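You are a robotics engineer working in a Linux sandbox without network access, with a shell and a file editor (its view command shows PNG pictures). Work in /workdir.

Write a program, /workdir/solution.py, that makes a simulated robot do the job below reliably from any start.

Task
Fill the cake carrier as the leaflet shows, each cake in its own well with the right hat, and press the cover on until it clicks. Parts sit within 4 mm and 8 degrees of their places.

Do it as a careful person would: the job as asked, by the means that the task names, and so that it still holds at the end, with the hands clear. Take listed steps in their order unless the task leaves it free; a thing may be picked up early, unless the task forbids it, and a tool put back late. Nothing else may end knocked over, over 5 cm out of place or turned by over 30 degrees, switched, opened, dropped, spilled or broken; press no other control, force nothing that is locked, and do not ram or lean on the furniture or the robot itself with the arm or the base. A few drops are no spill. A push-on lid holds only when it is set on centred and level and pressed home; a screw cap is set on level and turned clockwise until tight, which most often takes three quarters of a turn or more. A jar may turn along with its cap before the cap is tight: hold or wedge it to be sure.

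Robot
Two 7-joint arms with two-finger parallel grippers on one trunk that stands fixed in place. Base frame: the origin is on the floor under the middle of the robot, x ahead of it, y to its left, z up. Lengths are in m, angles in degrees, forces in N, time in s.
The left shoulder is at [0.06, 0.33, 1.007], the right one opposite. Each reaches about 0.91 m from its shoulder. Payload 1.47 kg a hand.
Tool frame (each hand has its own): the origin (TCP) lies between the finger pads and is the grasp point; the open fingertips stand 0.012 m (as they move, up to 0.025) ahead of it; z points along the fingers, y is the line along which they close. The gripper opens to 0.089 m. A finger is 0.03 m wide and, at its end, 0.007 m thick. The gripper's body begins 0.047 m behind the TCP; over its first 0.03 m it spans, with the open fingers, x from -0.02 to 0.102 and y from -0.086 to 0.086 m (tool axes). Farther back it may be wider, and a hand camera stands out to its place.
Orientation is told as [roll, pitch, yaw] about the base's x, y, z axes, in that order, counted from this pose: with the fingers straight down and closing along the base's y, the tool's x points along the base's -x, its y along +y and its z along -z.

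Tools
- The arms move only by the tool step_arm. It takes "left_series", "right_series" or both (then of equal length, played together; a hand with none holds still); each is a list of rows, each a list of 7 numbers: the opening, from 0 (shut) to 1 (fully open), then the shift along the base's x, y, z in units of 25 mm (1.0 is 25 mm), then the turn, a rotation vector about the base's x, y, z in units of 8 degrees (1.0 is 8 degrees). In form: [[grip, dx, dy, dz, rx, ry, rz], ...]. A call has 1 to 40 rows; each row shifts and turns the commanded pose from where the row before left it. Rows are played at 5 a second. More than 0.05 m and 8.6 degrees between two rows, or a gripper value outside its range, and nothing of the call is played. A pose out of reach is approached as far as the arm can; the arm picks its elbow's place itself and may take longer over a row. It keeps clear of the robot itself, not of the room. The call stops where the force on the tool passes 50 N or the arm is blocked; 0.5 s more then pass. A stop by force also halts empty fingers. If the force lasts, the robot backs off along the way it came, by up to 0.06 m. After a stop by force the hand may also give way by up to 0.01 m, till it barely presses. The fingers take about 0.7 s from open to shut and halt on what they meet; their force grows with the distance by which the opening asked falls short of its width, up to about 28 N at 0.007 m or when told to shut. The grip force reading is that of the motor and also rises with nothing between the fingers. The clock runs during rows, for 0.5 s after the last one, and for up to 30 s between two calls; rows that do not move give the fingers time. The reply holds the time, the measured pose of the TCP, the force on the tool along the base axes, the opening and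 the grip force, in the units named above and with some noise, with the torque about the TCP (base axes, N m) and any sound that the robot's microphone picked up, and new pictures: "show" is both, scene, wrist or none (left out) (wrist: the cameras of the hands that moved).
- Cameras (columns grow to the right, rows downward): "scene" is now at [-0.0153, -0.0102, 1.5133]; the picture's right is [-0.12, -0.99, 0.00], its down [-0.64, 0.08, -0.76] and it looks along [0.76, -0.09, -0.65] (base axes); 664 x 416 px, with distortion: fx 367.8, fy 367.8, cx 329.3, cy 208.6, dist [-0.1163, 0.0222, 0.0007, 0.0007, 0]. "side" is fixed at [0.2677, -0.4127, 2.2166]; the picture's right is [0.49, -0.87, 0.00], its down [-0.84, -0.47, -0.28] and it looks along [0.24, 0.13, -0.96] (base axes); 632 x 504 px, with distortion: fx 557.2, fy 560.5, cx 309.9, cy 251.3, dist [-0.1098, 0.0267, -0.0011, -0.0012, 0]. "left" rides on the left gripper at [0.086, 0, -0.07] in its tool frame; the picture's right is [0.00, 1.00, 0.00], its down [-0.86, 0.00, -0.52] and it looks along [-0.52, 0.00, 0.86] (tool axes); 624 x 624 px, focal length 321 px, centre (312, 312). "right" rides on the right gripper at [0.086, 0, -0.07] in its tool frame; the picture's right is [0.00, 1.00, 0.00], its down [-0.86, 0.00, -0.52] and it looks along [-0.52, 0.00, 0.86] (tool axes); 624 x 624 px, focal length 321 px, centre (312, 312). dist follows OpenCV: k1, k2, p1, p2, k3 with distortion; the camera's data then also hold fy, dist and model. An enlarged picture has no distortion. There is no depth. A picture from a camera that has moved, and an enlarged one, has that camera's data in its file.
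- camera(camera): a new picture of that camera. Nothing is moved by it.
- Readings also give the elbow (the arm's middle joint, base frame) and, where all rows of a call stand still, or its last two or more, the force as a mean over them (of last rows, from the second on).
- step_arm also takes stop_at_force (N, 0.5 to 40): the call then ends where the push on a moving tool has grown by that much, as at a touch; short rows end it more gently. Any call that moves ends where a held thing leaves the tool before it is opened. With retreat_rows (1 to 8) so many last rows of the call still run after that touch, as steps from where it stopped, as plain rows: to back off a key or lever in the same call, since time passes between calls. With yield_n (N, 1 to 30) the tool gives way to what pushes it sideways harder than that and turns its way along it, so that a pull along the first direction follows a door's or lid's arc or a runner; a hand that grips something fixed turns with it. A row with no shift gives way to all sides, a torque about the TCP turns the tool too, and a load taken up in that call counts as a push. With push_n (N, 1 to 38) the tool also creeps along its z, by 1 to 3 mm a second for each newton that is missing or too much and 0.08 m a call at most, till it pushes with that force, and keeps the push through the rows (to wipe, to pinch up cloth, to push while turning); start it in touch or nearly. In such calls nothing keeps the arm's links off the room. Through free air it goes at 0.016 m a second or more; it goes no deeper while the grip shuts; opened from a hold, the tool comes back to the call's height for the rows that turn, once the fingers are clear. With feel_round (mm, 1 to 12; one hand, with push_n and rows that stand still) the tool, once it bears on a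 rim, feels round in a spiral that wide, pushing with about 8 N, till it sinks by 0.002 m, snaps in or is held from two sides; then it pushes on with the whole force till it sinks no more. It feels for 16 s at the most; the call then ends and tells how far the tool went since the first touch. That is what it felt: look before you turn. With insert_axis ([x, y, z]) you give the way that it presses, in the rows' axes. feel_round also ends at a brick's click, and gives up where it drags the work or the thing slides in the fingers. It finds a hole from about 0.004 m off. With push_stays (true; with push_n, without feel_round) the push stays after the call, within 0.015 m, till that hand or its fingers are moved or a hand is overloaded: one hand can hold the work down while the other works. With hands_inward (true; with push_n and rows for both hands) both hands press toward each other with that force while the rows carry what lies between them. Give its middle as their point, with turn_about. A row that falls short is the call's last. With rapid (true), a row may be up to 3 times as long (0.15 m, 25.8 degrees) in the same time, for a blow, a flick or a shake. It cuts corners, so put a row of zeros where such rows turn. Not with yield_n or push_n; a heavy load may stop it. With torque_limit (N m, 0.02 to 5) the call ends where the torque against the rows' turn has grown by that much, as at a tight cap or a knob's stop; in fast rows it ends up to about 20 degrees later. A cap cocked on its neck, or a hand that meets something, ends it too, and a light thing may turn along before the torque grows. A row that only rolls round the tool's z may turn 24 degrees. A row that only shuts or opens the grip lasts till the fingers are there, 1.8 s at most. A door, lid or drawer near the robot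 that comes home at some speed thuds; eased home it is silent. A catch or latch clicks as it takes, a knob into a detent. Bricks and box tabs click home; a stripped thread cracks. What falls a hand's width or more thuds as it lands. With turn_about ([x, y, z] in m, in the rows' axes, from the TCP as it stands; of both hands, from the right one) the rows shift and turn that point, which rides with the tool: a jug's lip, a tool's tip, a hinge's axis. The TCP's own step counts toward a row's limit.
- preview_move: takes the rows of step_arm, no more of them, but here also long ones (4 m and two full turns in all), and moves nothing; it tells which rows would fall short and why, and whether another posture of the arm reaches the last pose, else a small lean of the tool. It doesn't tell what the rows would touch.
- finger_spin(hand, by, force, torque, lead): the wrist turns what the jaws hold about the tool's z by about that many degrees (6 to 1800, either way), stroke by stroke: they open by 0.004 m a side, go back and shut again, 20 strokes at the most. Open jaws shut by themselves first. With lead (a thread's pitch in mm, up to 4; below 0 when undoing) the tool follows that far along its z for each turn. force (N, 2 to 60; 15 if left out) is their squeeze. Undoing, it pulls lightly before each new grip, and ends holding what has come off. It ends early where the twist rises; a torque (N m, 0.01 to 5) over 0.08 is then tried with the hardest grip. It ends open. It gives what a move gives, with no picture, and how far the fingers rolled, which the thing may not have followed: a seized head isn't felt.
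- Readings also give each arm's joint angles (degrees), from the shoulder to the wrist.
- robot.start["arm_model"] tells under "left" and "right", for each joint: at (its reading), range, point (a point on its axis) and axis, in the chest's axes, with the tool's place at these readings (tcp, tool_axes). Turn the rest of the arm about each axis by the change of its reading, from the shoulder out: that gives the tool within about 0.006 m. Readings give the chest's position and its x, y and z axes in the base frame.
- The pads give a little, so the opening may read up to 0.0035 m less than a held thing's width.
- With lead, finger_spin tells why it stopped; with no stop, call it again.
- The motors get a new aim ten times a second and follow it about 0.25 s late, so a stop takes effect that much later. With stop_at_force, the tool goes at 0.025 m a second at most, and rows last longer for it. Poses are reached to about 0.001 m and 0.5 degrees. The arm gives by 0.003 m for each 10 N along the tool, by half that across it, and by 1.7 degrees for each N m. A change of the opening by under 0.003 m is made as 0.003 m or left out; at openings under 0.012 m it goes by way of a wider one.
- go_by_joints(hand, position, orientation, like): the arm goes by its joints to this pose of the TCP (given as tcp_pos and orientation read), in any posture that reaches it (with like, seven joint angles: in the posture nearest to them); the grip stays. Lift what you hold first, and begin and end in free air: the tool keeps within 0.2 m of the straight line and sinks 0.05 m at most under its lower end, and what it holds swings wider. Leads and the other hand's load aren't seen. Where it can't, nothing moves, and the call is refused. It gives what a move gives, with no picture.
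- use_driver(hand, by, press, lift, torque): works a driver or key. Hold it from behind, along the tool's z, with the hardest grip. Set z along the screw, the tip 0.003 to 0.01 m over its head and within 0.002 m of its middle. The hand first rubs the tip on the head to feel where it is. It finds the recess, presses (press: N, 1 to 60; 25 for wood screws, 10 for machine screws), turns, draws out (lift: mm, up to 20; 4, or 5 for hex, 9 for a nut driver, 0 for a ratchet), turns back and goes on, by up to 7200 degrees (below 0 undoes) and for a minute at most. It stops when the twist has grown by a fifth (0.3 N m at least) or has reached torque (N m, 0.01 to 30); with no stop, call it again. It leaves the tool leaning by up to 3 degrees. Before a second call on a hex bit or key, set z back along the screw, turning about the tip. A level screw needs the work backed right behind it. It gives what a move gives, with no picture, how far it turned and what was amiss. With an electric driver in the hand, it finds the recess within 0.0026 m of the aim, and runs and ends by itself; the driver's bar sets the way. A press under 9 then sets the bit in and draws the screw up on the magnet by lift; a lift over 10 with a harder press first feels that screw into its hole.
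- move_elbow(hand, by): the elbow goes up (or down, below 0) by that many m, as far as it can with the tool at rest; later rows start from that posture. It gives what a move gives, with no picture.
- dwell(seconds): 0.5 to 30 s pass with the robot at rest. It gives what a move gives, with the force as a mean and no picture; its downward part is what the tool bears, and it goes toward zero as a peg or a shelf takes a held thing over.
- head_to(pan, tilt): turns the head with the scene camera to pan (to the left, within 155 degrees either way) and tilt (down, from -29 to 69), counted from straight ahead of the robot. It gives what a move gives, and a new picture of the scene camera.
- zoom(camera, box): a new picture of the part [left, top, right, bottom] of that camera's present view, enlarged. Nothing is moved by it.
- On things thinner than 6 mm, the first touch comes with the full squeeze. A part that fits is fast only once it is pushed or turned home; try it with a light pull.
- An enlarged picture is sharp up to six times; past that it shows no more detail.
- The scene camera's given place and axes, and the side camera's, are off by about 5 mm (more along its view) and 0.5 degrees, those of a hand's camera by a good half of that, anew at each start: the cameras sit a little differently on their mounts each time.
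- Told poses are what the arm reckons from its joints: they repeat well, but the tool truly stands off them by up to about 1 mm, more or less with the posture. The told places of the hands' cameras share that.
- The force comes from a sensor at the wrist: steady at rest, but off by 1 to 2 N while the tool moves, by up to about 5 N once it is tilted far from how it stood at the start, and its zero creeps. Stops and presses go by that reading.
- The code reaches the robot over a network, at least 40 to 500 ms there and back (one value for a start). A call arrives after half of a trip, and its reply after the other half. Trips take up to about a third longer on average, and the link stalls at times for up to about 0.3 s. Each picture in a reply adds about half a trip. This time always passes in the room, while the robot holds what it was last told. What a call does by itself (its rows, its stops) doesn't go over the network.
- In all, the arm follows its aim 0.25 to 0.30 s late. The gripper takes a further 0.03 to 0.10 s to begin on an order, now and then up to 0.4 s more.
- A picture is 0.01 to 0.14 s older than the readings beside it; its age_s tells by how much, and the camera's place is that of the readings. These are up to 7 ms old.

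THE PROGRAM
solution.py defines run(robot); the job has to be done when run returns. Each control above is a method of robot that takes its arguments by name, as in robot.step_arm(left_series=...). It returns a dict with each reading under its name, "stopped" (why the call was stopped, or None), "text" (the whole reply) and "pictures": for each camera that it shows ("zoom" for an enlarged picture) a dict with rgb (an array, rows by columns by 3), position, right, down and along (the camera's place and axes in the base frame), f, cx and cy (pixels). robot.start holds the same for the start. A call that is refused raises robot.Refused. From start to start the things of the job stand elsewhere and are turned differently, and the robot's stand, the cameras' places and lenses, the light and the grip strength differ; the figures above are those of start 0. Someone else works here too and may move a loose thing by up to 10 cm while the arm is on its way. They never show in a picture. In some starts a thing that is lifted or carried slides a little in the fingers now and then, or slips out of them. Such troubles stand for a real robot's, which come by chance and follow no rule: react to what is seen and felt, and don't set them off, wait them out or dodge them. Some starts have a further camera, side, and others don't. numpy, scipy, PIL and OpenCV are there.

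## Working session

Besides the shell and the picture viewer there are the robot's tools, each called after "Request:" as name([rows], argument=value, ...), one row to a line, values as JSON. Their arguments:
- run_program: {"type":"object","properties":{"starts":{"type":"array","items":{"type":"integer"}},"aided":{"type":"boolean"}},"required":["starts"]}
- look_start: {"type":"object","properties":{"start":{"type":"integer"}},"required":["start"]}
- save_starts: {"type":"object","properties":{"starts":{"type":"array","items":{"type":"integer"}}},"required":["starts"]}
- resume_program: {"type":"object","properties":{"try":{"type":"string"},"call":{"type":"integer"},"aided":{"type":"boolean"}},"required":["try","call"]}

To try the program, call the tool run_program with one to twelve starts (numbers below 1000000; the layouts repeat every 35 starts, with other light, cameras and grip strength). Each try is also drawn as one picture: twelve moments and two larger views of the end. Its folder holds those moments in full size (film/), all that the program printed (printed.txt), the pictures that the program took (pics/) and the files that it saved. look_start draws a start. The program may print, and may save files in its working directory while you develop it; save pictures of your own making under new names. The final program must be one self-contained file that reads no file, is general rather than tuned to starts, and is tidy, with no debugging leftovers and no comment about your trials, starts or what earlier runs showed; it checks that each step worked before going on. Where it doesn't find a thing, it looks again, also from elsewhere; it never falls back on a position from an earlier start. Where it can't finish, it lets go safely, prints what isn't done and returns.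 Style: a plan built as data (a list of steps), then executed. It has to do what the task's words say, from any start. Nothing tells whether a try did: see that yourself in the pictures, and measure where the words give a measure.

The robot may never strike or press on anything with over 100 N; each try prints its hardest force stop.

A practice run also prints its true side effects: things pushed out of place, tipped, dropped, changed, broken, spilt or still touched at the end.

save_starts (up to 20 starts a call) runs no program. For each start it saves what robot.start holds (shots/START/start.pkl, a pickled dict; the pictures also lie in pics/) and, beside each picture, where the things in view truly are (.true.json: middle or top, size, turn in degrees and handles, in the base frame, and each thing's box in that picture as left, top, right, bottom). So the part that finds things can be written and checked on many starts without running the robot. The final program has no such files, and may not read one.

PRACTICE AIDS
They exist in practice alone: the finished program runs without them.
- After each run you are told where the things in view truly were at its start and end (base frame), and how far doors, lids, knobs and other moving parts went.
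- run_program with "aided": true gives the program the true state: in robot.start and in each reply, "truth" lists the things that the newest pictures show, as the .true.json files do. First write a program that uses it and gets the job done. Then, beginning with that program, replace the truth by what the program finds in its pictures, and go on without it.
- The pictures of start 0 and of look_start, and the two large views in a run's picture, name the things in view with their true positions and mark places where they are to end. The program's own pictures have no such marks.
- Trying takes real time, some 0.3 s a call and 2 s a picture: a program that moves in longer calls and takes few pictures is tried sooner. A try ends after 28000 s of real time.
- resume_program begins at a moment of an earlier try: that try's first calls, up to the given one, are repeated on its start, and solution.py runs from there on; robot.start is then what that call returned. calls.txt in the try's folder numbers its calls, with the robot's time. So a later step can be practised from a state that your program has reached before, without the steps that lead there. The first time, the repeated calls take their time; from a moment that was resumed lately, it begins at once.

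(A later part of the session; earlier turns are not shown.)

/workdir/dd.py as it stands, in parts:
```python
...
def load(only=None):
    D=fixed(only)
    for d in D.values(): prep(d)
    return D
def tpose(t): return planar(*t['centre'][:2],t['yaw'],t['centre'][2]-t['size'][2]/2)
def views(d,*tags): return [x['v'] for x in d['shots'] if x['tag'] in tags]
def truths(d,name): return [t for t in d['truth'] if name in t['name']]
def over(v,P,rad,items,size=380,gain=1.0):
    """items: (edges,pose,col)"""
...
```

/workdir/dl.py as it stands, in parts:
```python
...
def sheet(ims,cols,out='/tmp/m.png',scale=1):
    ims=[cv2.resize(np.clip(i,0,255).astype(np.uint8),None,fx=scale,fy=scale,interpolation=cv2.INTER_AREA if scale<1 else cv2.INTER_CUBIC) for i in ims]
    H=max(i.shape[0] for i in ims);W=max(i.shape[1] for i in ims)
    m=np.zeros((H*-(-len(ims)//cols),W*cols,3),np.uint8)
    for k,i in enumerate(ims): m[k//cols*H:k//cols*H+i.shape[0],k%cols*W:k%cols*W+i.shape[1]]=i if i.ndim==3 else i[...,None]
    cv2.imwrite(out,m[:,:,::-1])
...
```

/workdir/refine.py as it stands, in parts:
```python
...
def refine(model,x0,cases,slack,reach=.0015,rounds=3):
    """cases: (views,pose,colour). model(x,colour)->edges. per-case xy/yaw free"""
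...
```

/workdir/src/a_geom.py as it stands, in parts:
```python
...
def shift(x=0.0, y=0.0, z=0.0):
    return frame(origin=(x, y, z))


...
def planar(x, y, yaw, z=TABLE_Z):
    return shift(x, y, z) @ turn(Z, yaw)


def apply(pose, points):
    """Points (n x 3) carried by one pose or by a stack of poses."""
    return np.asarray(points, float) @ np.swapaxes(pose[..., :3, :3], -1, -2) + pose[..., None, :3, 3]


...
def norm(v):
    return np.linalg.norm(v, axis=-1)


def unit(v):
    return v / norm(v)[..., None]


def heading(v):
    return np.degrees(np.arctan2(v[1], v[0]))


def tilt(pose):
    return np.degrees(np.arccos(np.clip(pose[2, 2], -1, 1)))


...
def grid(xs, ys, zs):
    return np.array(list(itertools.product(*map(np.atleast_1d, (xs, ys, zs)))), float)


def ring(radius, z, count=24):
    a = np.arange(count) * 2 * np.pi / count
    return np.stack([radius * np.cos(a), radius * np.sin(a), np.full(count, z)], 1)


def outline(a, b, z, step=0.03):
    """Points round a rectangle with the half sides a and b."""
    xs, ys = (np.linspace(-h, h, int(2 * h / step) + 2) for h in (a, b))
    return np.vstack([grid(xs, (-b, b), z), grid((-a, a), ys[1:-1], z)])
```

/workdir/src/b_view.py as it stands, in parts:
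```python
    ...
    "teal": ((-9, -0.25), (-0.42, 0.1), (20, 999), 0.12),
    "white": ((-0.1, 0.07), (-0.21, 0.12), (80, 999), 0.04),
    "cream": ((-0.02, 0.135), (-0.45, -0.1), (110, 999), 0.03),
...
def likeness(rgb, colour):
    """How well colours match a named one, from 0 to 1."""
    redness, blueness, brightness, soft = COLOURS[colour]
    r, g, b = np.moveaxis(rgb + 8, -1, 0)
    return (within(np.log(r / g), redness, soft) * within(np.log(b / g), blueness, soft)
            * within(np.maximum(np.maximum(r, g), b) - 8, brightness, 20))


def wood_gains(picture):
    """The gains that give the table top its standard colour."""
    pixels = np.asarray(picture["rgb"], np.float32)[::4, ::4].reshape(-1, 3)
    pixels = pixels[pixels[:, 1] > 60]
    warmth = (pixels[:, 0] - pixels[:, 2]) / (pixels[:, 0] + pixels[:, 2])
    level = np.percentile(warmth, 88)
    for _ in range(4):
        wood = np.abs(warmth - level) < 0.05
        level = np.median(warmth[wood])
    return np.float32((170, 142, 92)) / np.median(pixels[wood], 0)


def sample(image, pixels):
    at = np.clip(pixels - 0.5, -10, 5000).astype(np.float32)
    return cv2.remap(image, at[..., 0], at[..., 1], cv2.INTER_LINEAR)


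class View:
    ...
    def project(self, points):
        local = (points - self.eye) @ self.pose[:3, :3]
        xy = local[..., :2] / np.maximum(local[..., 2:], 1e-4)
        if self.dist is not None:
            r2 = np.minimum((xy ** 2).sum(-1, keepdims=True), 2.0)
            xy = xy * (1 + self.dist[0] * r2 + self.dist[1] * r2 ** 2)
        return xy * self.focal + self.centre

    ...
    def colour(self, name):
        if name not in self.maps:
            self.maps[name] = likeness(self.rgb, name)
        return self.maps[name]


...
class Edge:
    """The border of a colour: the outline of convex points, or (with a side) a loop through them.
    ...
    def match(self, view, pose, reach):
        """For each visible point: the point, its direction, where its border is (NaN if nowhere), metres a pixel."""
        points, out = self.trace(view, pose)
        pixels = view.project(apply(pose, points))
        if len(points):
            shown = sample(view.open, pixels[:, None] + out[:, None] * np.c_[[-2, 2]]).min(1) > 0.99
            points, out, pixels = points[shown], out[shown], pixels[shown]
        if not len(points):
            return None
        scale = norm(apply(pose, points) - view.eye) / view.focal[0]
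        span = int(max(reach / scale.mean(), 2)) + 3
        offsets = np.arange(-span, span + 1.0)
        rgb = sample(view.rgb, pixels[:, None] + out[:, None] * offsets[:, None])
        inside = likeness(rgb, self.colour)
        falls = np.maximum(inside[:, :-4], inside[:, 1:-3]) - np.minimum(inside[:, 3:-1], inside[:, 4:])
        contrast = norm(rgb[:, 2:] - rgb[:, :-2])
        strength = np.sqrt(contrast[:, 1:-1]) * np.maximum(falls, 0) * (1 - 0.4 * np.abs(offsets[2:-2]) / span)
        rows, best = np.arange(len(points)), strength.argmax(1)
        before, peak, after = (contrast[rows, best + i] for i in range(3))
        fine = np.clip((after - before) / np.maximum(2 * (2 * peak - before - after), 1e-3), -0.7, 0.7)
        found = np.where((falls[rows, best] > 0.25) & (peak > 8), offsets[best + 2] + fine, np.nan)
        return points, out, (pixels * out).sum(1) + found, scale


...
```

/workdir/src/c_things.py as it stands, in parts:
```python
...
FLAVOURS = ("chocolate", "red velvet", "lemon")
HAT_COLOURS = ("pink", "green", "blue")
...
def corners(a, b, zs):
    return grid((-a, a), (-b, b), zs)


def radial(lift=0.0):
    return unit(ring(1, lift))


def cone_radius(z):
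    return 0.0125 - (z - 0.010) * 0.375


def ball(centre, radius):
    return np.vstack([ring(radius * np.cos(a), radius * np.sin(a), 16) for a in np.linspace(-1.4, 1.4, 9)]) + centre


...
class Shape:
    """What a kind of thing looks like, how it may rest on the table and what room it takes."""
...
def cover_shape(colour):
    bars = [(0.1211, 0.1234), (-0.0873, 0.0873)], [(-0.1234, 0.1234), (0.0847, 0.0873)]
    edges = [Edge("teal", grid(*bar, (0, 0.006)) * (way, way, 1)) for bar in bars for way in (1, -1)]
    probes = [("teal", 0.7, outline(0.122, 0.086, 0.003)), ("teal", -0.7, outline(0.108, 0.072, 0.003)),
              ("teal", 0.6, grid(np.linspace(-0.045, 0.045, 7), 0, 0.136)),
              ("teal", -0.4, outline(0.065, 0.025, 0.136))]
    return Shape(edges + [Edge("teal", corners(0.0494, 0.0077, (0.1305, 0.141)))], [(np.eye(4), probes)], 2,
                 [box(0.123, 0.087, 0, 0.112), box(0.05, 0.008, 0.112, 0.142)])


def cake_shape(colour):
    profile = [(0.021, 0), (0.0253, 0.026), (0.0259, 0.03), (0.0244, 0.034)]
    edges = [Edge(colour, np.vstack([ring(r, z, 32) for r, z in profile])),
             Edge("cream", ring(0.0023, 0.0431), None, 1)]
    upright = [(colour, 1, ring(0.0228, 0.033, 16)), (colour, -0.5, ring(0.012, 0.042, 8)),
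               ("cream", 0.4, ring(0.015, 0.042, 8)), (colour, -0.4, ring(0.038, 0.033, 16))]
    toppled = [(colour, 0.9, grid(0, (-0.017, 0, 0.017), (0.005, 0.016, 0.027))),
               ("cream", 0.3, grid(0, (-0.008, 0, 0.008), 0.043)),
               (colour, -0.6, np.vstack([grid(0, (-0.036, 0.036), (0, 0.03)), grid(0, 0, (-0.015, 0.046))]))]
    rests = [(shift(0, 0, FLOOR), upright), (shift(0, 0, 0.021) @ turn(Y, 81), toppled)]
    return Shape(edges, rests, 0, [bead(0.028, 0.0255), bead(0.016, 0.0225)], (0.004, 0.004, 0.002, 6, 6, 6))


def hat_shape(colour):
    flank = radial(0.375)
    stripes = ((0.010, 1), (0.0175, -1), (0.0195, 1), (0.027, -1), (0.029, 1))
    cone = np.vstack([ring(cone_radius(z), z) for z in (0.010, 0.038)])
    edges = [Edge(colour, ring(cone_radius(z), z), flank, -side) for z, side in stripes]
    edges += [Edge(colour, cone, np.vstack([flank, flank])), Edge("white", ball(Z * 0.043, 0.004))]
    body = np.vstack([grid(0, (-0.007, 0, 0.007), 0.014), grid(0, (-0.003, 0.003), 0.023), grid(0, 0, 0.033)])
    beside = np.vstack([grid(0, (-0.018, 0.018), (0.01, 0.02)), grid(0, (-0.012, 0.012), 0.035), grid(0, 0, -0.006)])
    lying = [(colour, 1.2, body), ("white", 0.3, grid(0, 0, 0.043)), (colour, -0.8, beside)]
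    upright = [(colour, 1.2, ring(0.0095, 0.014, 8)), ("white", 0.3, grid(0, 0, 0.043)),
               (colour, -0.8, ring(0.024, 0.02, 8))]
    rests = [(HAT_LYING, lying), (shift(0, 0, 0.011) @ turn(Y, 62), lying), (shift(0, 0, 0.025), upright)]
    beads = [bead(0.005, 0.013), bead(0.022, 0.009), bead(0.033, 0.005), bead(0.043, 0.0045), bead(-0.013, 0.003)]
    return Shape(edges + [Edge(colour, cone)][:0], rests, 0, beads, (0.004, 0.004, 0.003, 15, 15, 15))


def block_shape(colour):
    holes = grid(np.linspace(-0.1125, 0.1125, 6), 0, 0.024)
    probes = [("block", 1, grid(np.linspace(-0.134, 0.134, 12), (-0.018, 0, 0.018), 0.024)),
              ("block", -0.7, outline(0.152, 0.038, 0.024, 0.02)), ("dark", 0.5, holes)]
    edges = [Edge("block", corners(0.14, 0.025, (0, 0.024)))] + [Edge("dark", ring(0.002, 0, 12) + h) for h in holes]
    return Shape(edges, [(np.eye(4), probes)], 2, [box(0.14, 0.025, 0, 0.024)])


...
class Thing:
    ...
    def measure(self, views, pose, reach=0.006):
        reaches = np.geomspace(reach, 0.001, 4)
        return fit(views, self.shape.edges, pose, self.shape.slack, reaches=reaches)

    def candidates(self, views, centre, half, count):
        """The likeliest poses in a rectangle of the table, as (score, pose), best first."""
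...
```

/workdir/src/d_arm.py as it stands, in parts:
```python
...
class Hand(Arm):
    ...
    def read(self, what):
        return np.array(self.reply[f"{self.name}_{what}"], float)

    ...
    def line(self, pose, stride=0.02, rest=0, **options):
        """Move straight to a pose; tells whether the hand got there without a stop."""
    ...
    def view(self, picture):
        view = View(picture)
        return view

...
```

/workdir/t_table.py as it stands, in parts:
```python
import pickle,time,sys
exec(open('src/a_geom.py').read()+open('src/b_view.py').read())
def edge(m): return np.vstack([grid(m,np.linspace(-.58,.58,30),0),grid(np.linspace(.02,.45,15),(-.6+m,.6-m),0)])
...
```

View /tmp/m.png

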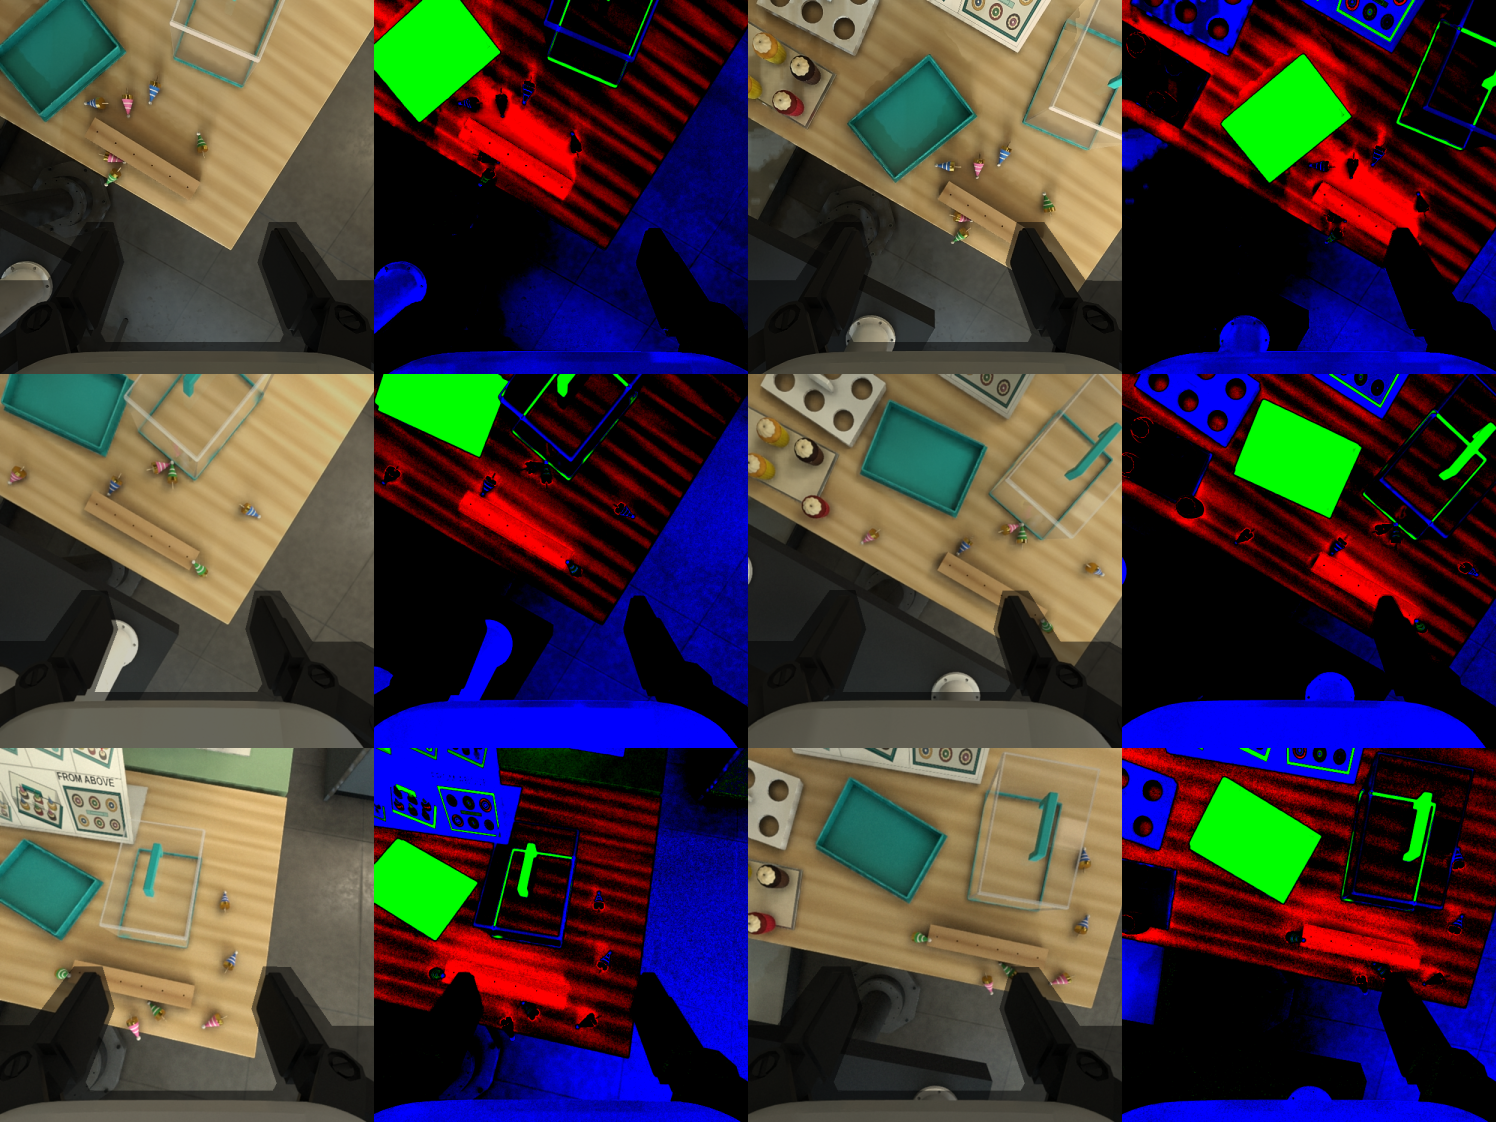

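```bash
cd /workdir && python3 - <<'E'
s=open('src/b_view.py').read()
s=s.replace('''    "white":''','''    "pale teal": ((-9, -0.08), (-0.45, 0.1), (20, 999), 0.06),
    "white":''')
s=s.replace('''            self.maps[name] = likeness(self.rgb, name)
''','''            self.maps[name] = specks(self.rgb) if name == "speck" else likeness(self.rgb, name)
''')
s=s.replace('''def wood_gains''','''def specks(rgb):
    """Where small dark spots lie on wood, from 0 to 1."""
    around = cv2.medianBlur(np.uint8(np.clip(rgb, 0, 255)), 9).astype(np.float32)
    depth = 1 - (rgb[..., 0] + 8) / (around[..., 0] + 8)
    return cv2.dilate(np.clip(depth * 5 - 0.75, 0, 1) * likeness(around, "wood"), np.ones((3, 3)))


def wood_gains''')
s=s.replace('''        rgb = sample(view.rgb, pixels[:, None] + out[:, None] * offsets[:, None])
        inside = likeness(rgb, self.colour)
''','''        across = pixels[:, None] + out[:, None] * offsets[:, None]
        rgb, inside = sample(view.rgb, across), sample(view.colour(self.colour), across)
''')
open('src/b_view.py','w').write(s)
s=open('src/c_things.py').read()
s=s.replace('''[("teal", 0.7, outline(0.122, 0.086, 0.003)), ("teal", -0.7, outline(0.108, 0.072, 0.003)),''','''[("pale teal", 0.7, outline(0.122, 0.086, 0.003)), ("teal", -0.7, outline(0.108, 0.072, 0.003)),''')
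s=s.replace('''edges = [Edge("teal", grid(*bar''','''edges = [Edge("pale teal", grid(*bar''')
s=s.replace('''[("block", 1, grid''','''[("block", 0.5, grid''').replace('''("block", -0.7, outline(0.152, 0.038, 0.024, 0.02)), ("dark", 0.5, holes)]''','''("block", -0.3, outline(0.152, 0.038, 0.024, 0.02)), ("speck", 1, holes)]''')
s=s.replace('''Edge("dark", ring(0.002, 0, 12) + h)''','''Edge("speck", ring(0.002, 0, 12) + h)''')
open('src/c_things.py','w').write(s)
E
cat > b.py <<'E'
from refine import *
D=load(); TB=pickle.load(open('tables.pkl','rb'))
kinds=sys.argv[1].split(',')
for s,d in D.items():
    vs=views(d,'s0','s1','s2','s3'); c=apply(TB[s],[[.3,0,0]])[0]
    out=[]
    for k in kinds:
        t0=time.time(); th=Thing(k); C=th.candidates(vs,c,(.4,.66),2)
        p,q=th.measure(vs,C[0][1],.008)
        tt=truths(d,k)
        e=(p-tpose(tt[0]))[:3,3]*1000 if tt else p[:3,3]; dy=(heading(p[:,0])-(tt[0]['yaw'] if tt else 0)+90)%180-90
        out.append(f"{k} {C[0][0]:.2f}/{C[1][0]:.2f} q{q:.2f} {e.round(1 if tt else 3)} {dy:.1f}")
    print(s,' | '.join(out))
E
python3 b.py block,cover
cat > a.py <<'E'
from refine import *
D=load((0,5,9,14))
ims=[]
for s,d in D.items():
    t=truths(d,'block')[0]; th=Thing('block'); vs=views(d,'s0','s3'); p,q=th.measure(vs,tpose(t))
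    ims.append(over(vs[0],t['centre'],.16,[(th.shape.edges,p,(0,0,255))],760))
sheet(ims,2)
E
python3 a.py
```

```text
0 block 0.82/0.72 q0.82 [-0.7 -0.2 -0.3] -0.3 | cover 1.14/0.62 q0.81 [-1.1 -0.3  0.7] -0.1
1 block 0.73/0.69 q0.68 [-0.2 -0.4 -0. ] 0.1 | cover 1.08/0.62 q0.76 [ 1.4 -0.2 -0.5] -0.4
2 block 0.80/0.64 q0.75 [-1.2  1.3  0.2] -0.1 | cover 1.12/0.60 q0.82 [-0.9  2.  -1. ] -0.3
3 block 0.76/0.70 q0.63 [-0.  -1.6  0.3] 0.1 | cover 0.99/0.61 q0.80 [ 1.2 -1.8 -0.4] -0.5
5 block 0.71/0.71 q0.69 [-1.8  1.  -0.1] 0.2 | cover 1.05/0.60 q0.76 [-1.1  0.3 -0.7] -0.5
6 block 0.79/0.71 q0.67 [-0.2 -0.2  0.3] 0.4 | cover 0.99/0.66 q0.81 [ 0.4 -0.7 -0.4] 0.1
7 block 0.73/0.73 q0.54 [  4.1 -48.1  -0.4] 0.2 | cover 1.18/0.70 q0.84 [-0.3  0.1 -1. ] -0.6
8 block 0.66/0.62 q0.64 [ -3.8 -46.9  -0.1] 0.2 | cover 0.57/0.56 q0.04 [-62.8 415.2   0.3] 66.4
9 block 0.77/0.64 q0.77 [ 0.7  0.1 -0.1] -0.0 | cover 0.97/0.63 q0.78 [1.  0.4 0.4] 0.3
11 block 0.65/0.58 q0.76 [-0.5  0.1  0.1] 0.0 | cover 1.13/0.64 q0.81 [0.2 0.1 0.6] 0.1
12 block 0.80/0.71 q0.82 [ 0.1 -2.7  0. ] -0.2 | cover 0.98/0.64 q0.80 [ 1.6 -2.7 -0.5] -0.1
13 block 0.61/0.57 q0.74 [-0.7  0.1  0.5] -0.3 | cover 0.99/0.64 q0.76 [-0.6  0.   0.2] -0.4
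14 block 0.76/0.62 q0.51 [ 0.5 -1.3  0.3] -0.4 | cover 1.05/0.62 q0.81 [ 1.8 -2.1 -0.4] 0.3
18 block 0.75/0.70 q0.10 [ 79.6 650.4   0.1] 5.1 | cover 1.07/0.62 q0.75 [1.7 0.6 1.2] -0.4
```

View /tmp/m.png

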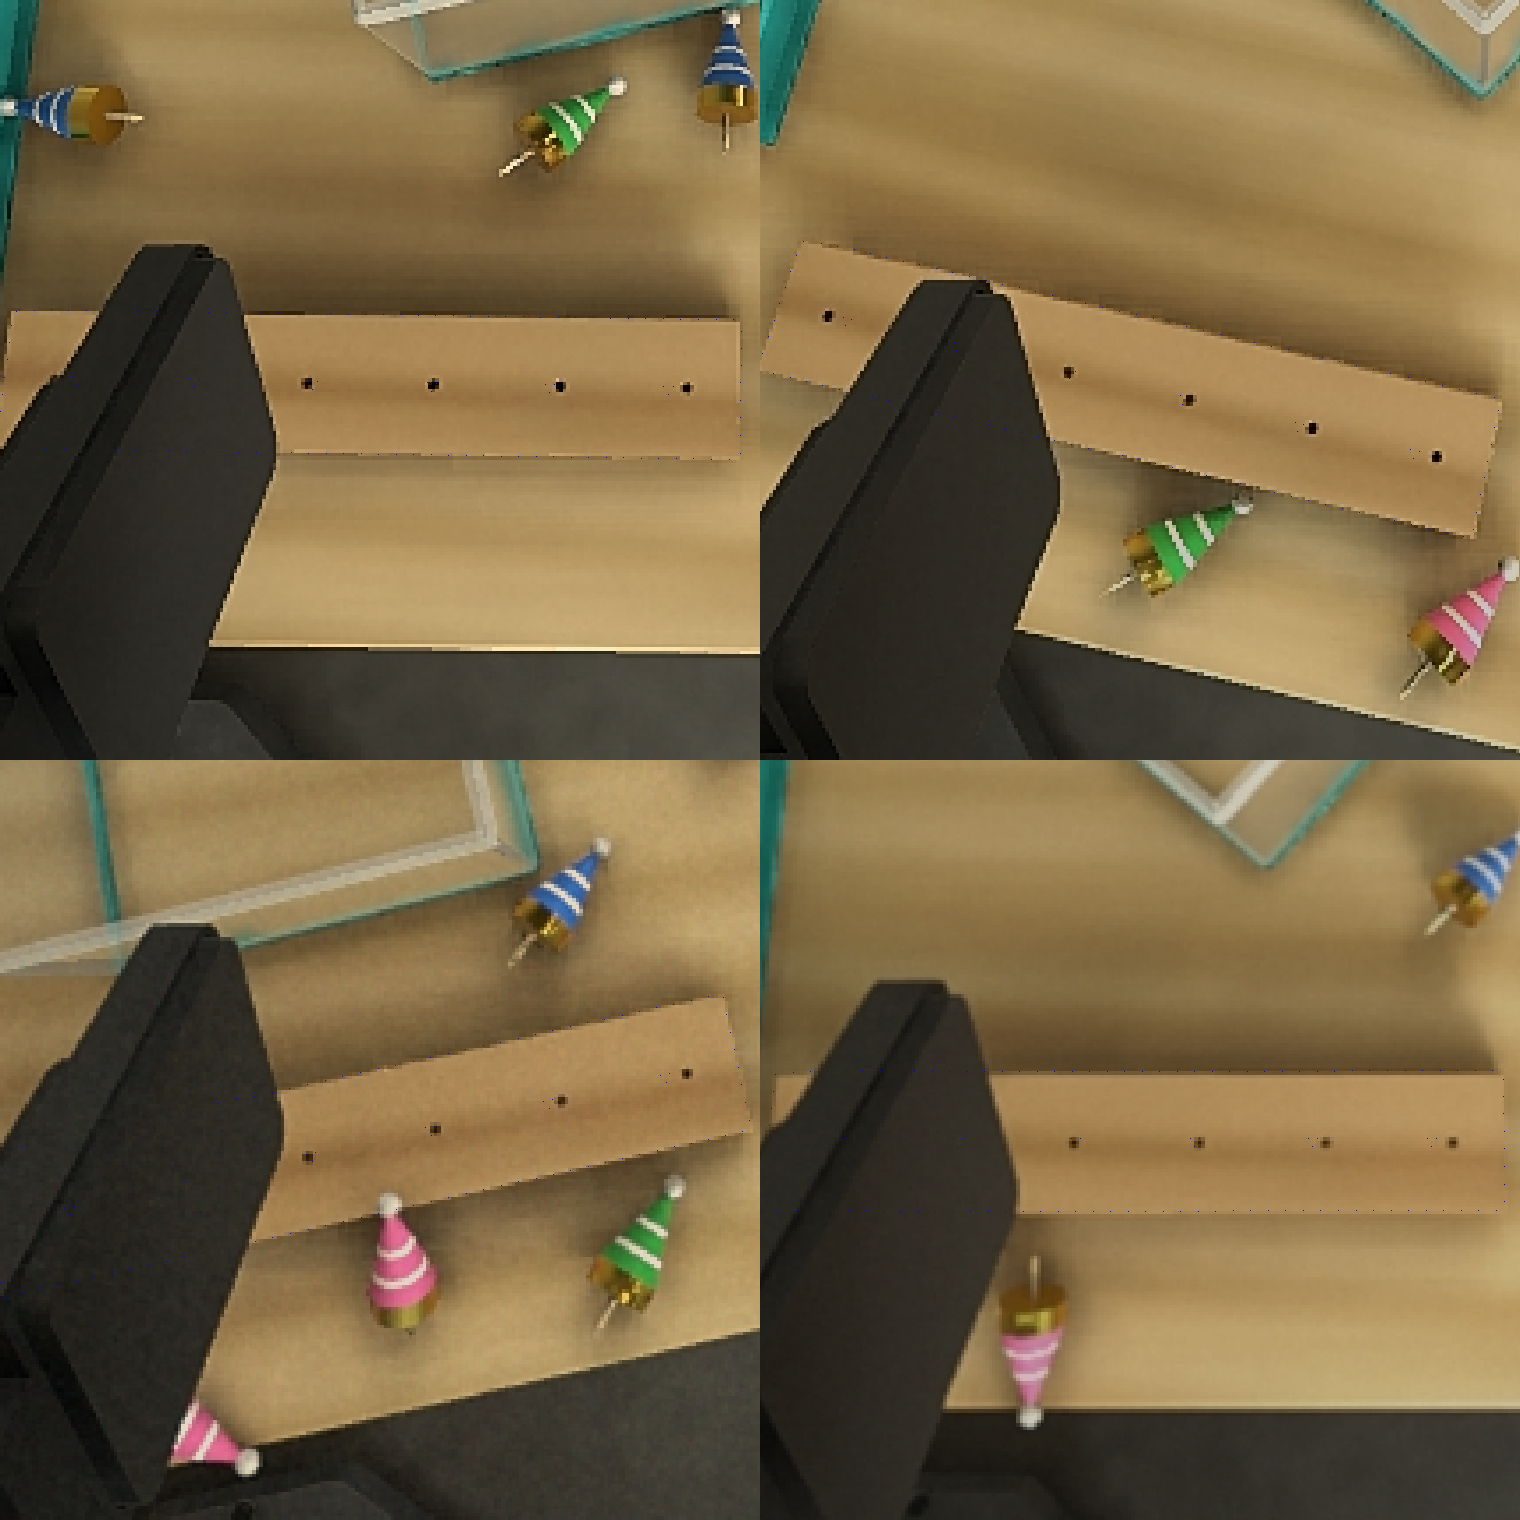

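```bash
cd /workdir && sed -i 's/np.linspace(-0.1125, 0.1125, 6)/np.linspace(-0.12, 0.12, 6)/' src/c_things.py && sed -i 's/np.ones((3, 3)))/np.ones((5, 5)))/' src/b_view.py && python3 - <<'E'
s=open('src/c_things.py').read()
s=s.replace('''    edges = [Edge("block", corners(0.14, 0.025, (0, 0.024)))] + [Edge("speck", ring(0.002, 0, 12) + h) for h in holes]
''','''    edges = [Edge("block", corners(0.14, 0.025, (0, 0.024)))]
''').replace('''    return Shape(edges + [Edge(colour, cone)][:0], rests''','''    return Shape(edges, rests''')
open('src/c_things.py','w').write(s)
E
python3 b.py block > /tmp/o1 &
cat > a.py <<'E'
from refine import *
D=load(); TB=pickle.load(open('tables.pkl','rb'))
F={}
for s,d in D.items():
    vs=views(d,'s0','s1','s2','s3'); c=apply(TB[s],[[.3,0,0]])[0]
    for kind,cols,u in(('cake',FLAVOURS,.023),('hat',HAT_COLOURS,.015)):
      out=[];t0=time.time()
      for col in cols:
        th=Thing(kind,col); C=th.candidates(vs,c,(.4,.66),3); K=[]
        for sc,p in C:
            if all(norm(apply(p,[[0,0,u]])-apply(k[1],[[0,0,u]]))[0]>.02 for k in K): K.append((sc,p))
        for i,(sc,p0) in enumerate(K[:3]):
            p,q=th.measure(vs,p0); m=apply(p,[[0,0,u]])[0]
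            t=min(truths(d,col+' '),key=lambda t:norm(t['centre']-m)); e=norm(t['centre']-m)*1000
            F.setdefault(s,[]).append((kind,col,p,t))
            out.append(f"{sc:.2f}q{q:.1f}e{e:.0f}t{tilt(p)-t['tilt']:.0f}" if i<2 else f"({sc:.2f}q{q:.1f})")
      print(s,' '.join(out),f'{time.time()-t0:.0f}s')
pickle.dump(F,open('/tmp/F.pkl','wb'))
E
python3 a.py; wait; cat /tmp/o1
```

```text
0 1.14q0.9e1t1 1.08q1.0e1t1 (0.82q0.3) 1.10q1.0e1t2 0.90q0.9e2t-1 (0.81q0.1) 1.17q1.0e2t1 1.13q1.0e1t1 (0.56q0.1) 3s
0 0.97q0.3e10t-40 0.92q0.8e1t-4 (0.48q0.1) 1.25q0.7e3t-1 1.04q0.7e2t-3 (0.53q0.3) 1.37q0.7e3t-3 1.03q0.7e2t-13 (0.49q0.2) 5s
1 1.03q0.9e1t2 0.92q0.9e4t3 (0.85q0.2) 1.18q0.9e2t-6 1.09q0.8e2t2 (0.81q0.0) 1.24q1.0e2t1 1.24q0.9e2t1 (0.58q0.1) 3s
1 1.01q0.8e3t-2 0.84q0.7e2t-1 (0.45q0.0) 1.20q0.8e1t-3 1.14q0.8e4t2 (0.47q0.2) 1.46q0.9e2t-1 1.13q0.9e2t-7 (0.61q0.2) 5s
2 1.12q1.0e2t1 1.02q0.9e3t1 (0.84q0.2) 1.06q0.8e2t1 1.04q0.9e4t2 (0.77q0.1) 1.12q1.0e3t2 1.09q1.0e2t1 (0.60q0.1) 3s
2 1.20q0.8e4t-3 0.98q0.8e3t-1 (0.52q0.2) 1.30q0.9e3t0 0.96q0.2e24t-3 (0.64q0.2) 1.40q0.9e2t0 1.37q0.7e3t-3 (0.70q0.3) 5s
3 1.12q0.9e3t1 1.00q0.9e2t2 (0.73q0.2) 1.10q0.8e1t2 0.91q0.7e1t-8 (0.76q0.1) 1.10q0.9e3t-1 1.08q1.0e2t2 (0.56q0.0) 2s
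3 1.37q0.8e1t-6 1.16q0.8e4t-2 (0.61q0.2) 1.35q0.8e4t3 1.05q0.6e8t37 (0.64q0.3) 1.13q0.6e2t-3 0.67q0.2e10t-37 (0.45q0.2) 5s
5 1.07q0.9e2t2 1.03q0.9e1t0 (0.78q0.3) 1.15q1.0e2t-3 1.11q0.9e1t1 (0.75q0.1) 1.24q1.0e0t1 1.15q1.0e1t-5 (0.84q0.1) 2s
5 1.40q0.8e4t-2 1.03q0.8e1t-4 (0.75q0.3) 1.34q0.8e4t-0 1.06q0.7e2t-3 (0.58q0.2) 0.95q0.8e3t-3 0.91q0.4e6t10 (0.69q0.2) 4s
6 1.13q1.0e2t1 1.05q1.0e1t1 (0.78q0.4) 1.31q1.0e1t1 0.95q0.9e1t0 (0.55q0.1) 1.24q1.0e1t1 1.18q1.0e1t1 (0.72q0.1) 3s
6 1.28q0.4e8t2 1.04q0.7e1t-2 (0.52q0.3) 1.21q0.9e4t1 1.13q0.4e6t-4 (0.78q0.3) 1.34q0.8e2t-1 0.96q0.6e3t2 (0.91q0.5) 5s
7 1.25q0.9e1t1 1.09q1.0e3t1 (0.89q0.3) 1.12q1.0e1t1 1.03q0.9e2t1 (0.54q0.1) 1.22q1.0e1t2 1.17q1.0e1t1 (0.65q0.1) 2s
7 1.36q0.8e3t-26 1.28q0.9e2t-4 (0.70q0.3) 1.41q0.9e2t-6 1.03q0.7e1t0 (0.56q0.3) 1.12q0.8e2t-3 0.94q0.7e2t-6 (0.44q0.1) 4s
8 0.99q0.9e3t1 0.98q0.8e2t-0 (0.92q0.2) 0.94q0.8e2t1 0.90q0.8e4t0 (0.44q0.0) 1.19q1.0e1t1 1.02q0.9e2t1 (0.90q0.2) 2s
8 1.21q0.9e1t-5 0.88q0.2e404t-39 (0.65q0.3) 1.19q0.8e3t-5 1.12q0.8e3t-4 (0.50q0.1) 1.29q0.9e2t-2 0.98q0.8e4t-4 (0.56q0.2) 5s
9 1.15q0.8e1t1 1.00q0.9e1t-2 (0.88q0.1) 0.97q0.8e2t0 0.91q0.8e0t-2 (0.87q0.1) 1.22q1.0e1t1 1.11q1.0e1t1 (0.63q0.1) 2s
9 1.40q0.8e2t-2 1.18q0.9e1t0 (0.68q0.3) 1.28q0.8e1t-3 0.93q0.6e2t-4 (0.84q0.1) 1.18q0.7e1t-4 0.50q0.2e31t-101 (0.35q0.1) 4s
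11 1.00q0.9e1t1 0.92q0.9e3t2 (0.71q0.2) 0.78q0.6e2t3 0.72q0.6e2t-5 (0.48q0.1) 1.05q1.0e1t0 0.94q1.0e2t1 (0.56q0.1) 2s
11 1.16q0.7e2t-4 1.02q0.6e1t-4 (0.51q0.2) 1.29q0.7e3t-2 1.21q0.8e2t-4 (0.55q0.3) 1.23q0.7e3t-28 1.16q0.8e2t2 (0.72q0.3) 5s
12 0.99q0.8e1t2 0.99q0.9e1t1 (0.85q0.3) 1.10q1.0e1t1 1.01q0.8e1t2 (0.70q0.1) 1.23q1.0e2t3 1.12q0.9e3t-1 (0.60q0.0) 2s
12 1.37q0.8e3t-1 1.05q0.8e3t-6 (0.59q0.1) 1.26q0.8e4t-4 0.88q0.2e147t-40 (0.68q0.3) 1.40q0.9e3t1 0.97q0.7e3t-0 (0.46q0.1) 4s
13 1.03q0.9e1t1 0.99q1.0e1t1 (0.77q0.2) 0.97q1.0e0t1 0.90q0.8e1t-2 (0.54q0.1) 1.20q1.0e1t1 1.12q1.0e1t0 (0.76q0.2) 2s
13 1.15q0.8e1t-4 0.92q0.7e2t-22 (0.56q0.3) 0.99q0.7e1t-4 0.80q0.5e3t1 (0.55q0.2) 1.23q0.8e2t3 1.17q0.9e2t4 (0.68q0.3) 5s
14 1.23q0.9e1t1 1.00q0.9e1t1 (0.81q0.4) 0.94q1.0e1t2 0.86q0.8e0t2 (0.52q0.1) 1.21q0.9e2t2 1.09q1.0e2t1 (0.61q0.1) 2s
14 1.29q0.8e3t-4 0.95q0.2e713t-37 (0.58q0.1) 1.13q0.8e3t-1 0.95q0.7e3t-0 (0.51q0.2) 1.44q0.8e3t-5 0.97q0.6e2t-4 (0.43q0.2) 3s
18 1.13q1.0e1t1 1.09q0.9e2t3 (0.75q0.2) 1.06q0.9e2t-3 0.97q0.9e1t2 (0.70q0.1) 1.14q0.9e2t2 1.00q0.9e2t3 (0.82q0.1) 2s
18 1.24q0.8e2t-4 1.00q0.4e5t6 (0.38q0.2) 1.27q0.9e6t27 1.05q0.6e1t-10 (0.67q0.3) 1.27q0.7e2t-4 0.88q0.6e2t-4 (0.34q0.2) 5s
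0 block 1.32/0.91 q0.90 [-0.7 -0.3 -0.2] -0.2
1 block 1.25/0.94 q0.74 [-0.3 -0.3 -0. ] 0.1
2 block 1.35/0.92 q0.81 [-1.2  1.3  0.1] -0.1
3 block 1.31/0.93 q0.67 [-0.  -1.7  0.3] 0.1
5 block 1.29/0.88 q0.71 [-1.8  1.  -0.2] 0.2
6 block 1.12/0.96 q0.71 [-0.2 -0.2  0.3] 0.4
7 block 1.29/0.91 q0.73 [-1.1 -0.3 -0.3] 0.2
8 block 1.27/0.85 q0.79 [-1.6 -1.5  0.1] 0.2
9 block 1.21/0.91 q0.81 [ 0.7  0.1 -0.1] -0.0
11 block 1.25/0.85 q0.80 [-0.5  0.1  0.2] -0.0
12 block 1.32/0.92 q0.90 [ 0.2 -2.6  0. ] -0.2
13 block 1.32/0.91 q0.79 [-0.7  0.1  0.5] -0.4
14 block 1.31/1.02 q0.53 [ 0.5 -1.4  0.1] -0.3
18 block 1.35/1.00 q0.52 [ 1.4 -0.4  0.3] 0.2
```

```bash
cd /workdir && cat > a.py <<'E'
from refine import *
D=load()
def hat(x,colour):
    flank=radial(.375); cr=lambda z:x[0]+(z-.010)*(x[1]-x[0])/.028
    st=((x[2],1),(x[3],-1),(x[4],1),(x[5],-1),(x[6],1))
    cone=np.vstack([ring(cr(z),z) for z in (.010,.038)])
    return [Edge(colour,ring(cr(z),z),flank,-side) for z,side in st]+[Edge(colour,cone,np.vstack([flank,flank])),Edge('white',ball(Z*x[7],x[8]))]
x0=(.0125,.002,.010,.0175,.0195,.027,.029,.043,.004)
C=[]
for s,d in D.items():
    for v in views(d,'hat zoom'):
        t=min(truths(d,'hat'),key=lambda t:norm(v.project(np.array(t['centre']))-312)); col=t['name'].split()[0]
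        if not 102<t['tilt']<105: continue
        best=None
        for a in range(0,360,10):
            p=planar(*t['centre'][:2],a)@shift(-.0146,0,0)@HAT_LYING
            p,q=fit([v],hat(x0,col),p,(.002,.002,1e-5,.01,.01,6),reaches=(.004,.002,.001))
            if best is None or q>best[1]: best=(p,q)
        C.append(([v],best[0],col,t))
x=refine(hat,x0,[c[:3] for c in C],(.002,.002,1e-5,.01,.01,3),rounds=5)
ims=[];R=[]
for vs,p,col,t in C:
    E=hat(x,col); p,q=fit(vs,E,p,(.004,.004,.003,15,15,15)); m=apply(p,[[0,0,.015]])[0]
    R.append([*(m-t['centre'])*1000,(m-t['centre'])@p[:3,2]*1000,tilt(p),q])
    ims.append(over(vs[0],t['centre'],.035,[(E,p,(0,255,255))],380))
print(np.mean(R,0),np.std(R,0))
sheet(ims[:8],4)
E
python3 a.py
```

```text
[12.13  2.41  9.66 16.63 18.92 26.66 28.93 43.14  3.87] 0.74
[11.96  2.41  9.25 16.2  18.49 26.21 28.49 43.29  3.84] 0.8
[11.85  2.3   8.91 15.86 18.14 25.86 28.14 43.34  3.94] 0.82
[11.77  2.22  8.67 15.62 17.9  25.62 27.9  43.39  4.06] 0.84
[11.68  2.13  8.42 15.37 17.65 25.37 27.65 43.28  4.12] 0.86
sd [0.03 0.04 0.1  0.1  0.1  0.1  0.1  0.1  0.02]
[  0.2201  -0.0097   0.6445  -0.4335 103.1516   0.8696] [0.5657 0.7225 0.8291 0.7333 0.3287 0.0285]
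```

View /tmp/m.png

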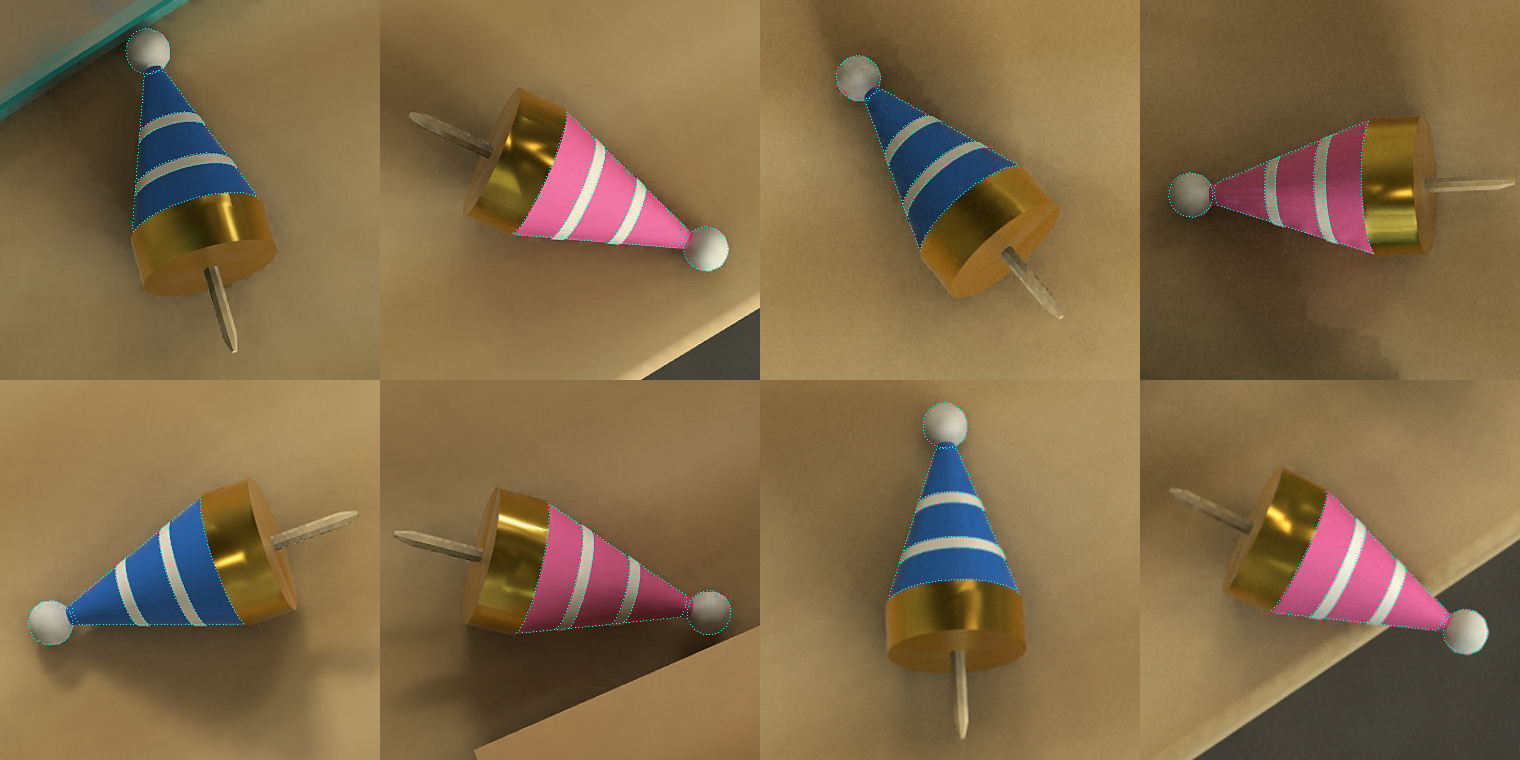

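```bash
cd /workdir && python3 - <<'E'
s=open('src/c_things.py').read()
s=s.replace('return 0.0125 - (z - 0.010) * 0.375','return 0.0122 - (z - 0.009) * 0.341')
s=s.replace('flank = radial(0.375)','flank = radial(0.341)')
s=s.replace('((0.010, 1), (0.0175, -1), (0.0195, 1), (0.027, -1), (0.029, 1))','((0.009, 1), (0.016, -1), (0.0182, 1), (0.026, -1), (0.0282, 1))')
s=s.replace('for z in (0.010, 0.038)])','for z in (0.009, 0.039)])').replace('ball(Z * 0.043, 0.004)','ball(Z * 0.0439, 0.0041)')
open('src/c_things.py','w').write(s)
E
cat > a.py <<'E'
from refine import *
D=load((1,2,7,11,8))
ims=[]
for s,d in D.items():
    for v in views(d,'hat zoom'):
        t=min(truths(d,'hat'),key=lambda t:norm(v.project(np.array(t['centre']))-312)); th=Thing('hat',t['name'].split()[0])
        p,q=max((th.measure([v],c[1]) for c in th.candidates([v],t['centre'],(.03,.03),1)),key=lambda x:x[1])
        p,q=th.measure([v],p,.002)
        side=unit(np.cross(p[:3,2],v.eye-p[:3,3]))
        uu,ss=np.meshgrid(np.linspace(-.02,.05,700),np.linspace(-.016,.016,320))
        im=np.ascontiguousarray(np.clip(sample(v.rgb,v.project(p[:3,3]+uu[...,None]*p[:3,2]+ss[...,None]*side)),0,255).astype(np.uint8))
        for u in(-16,0,9,48): cv2.line(im,(200+u*10,0),(200+u*10,320),(0,255,255),1)
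        for r in(-125,0,125): cv2.line(im,(0,160+r),(700,160+r),(0,255,255),1)
        print(s,q,(t['centre']-p[:3,3])@p[:3,2],p[2,3],tilt(p)); ims.append(im)
sheet(ims[:6],2)
E
python3 a.py
```

```text
1 0.8508474576271187 0.014347887296373745 0.7516164478060151 102.84572491643226
1 0.8484848484848485 0.017110034923790412 0.7529020182126712 102.55155203710896
2 0.8865979381443299 0.01557569688382759 0.7528379338317747 102.47125442353273
2 0.8251748251748252 0.016068055128373122 0.7531981519310792 103.06190736642175
7 0.9044368600682594 0.01582631597766967 0.7554676672916383 103.34466950616341
7 0.8754325259515571 0.016326832154420788 0.7549989010900878 102.89307501426421
8 0.8969072164948454 0.016021534654474003 0.7542490104298715 102.47846730506612
8 0.7993079584775087 0.015126220108840065 0.7552033943574071 102.88049522681686
11 0.86 0.016153028303074326 0.7534097930490479 102.76585283275728
11 0.8440677966101695 0.015383611513906062 0.7530280938210381 102.54256092938978
```

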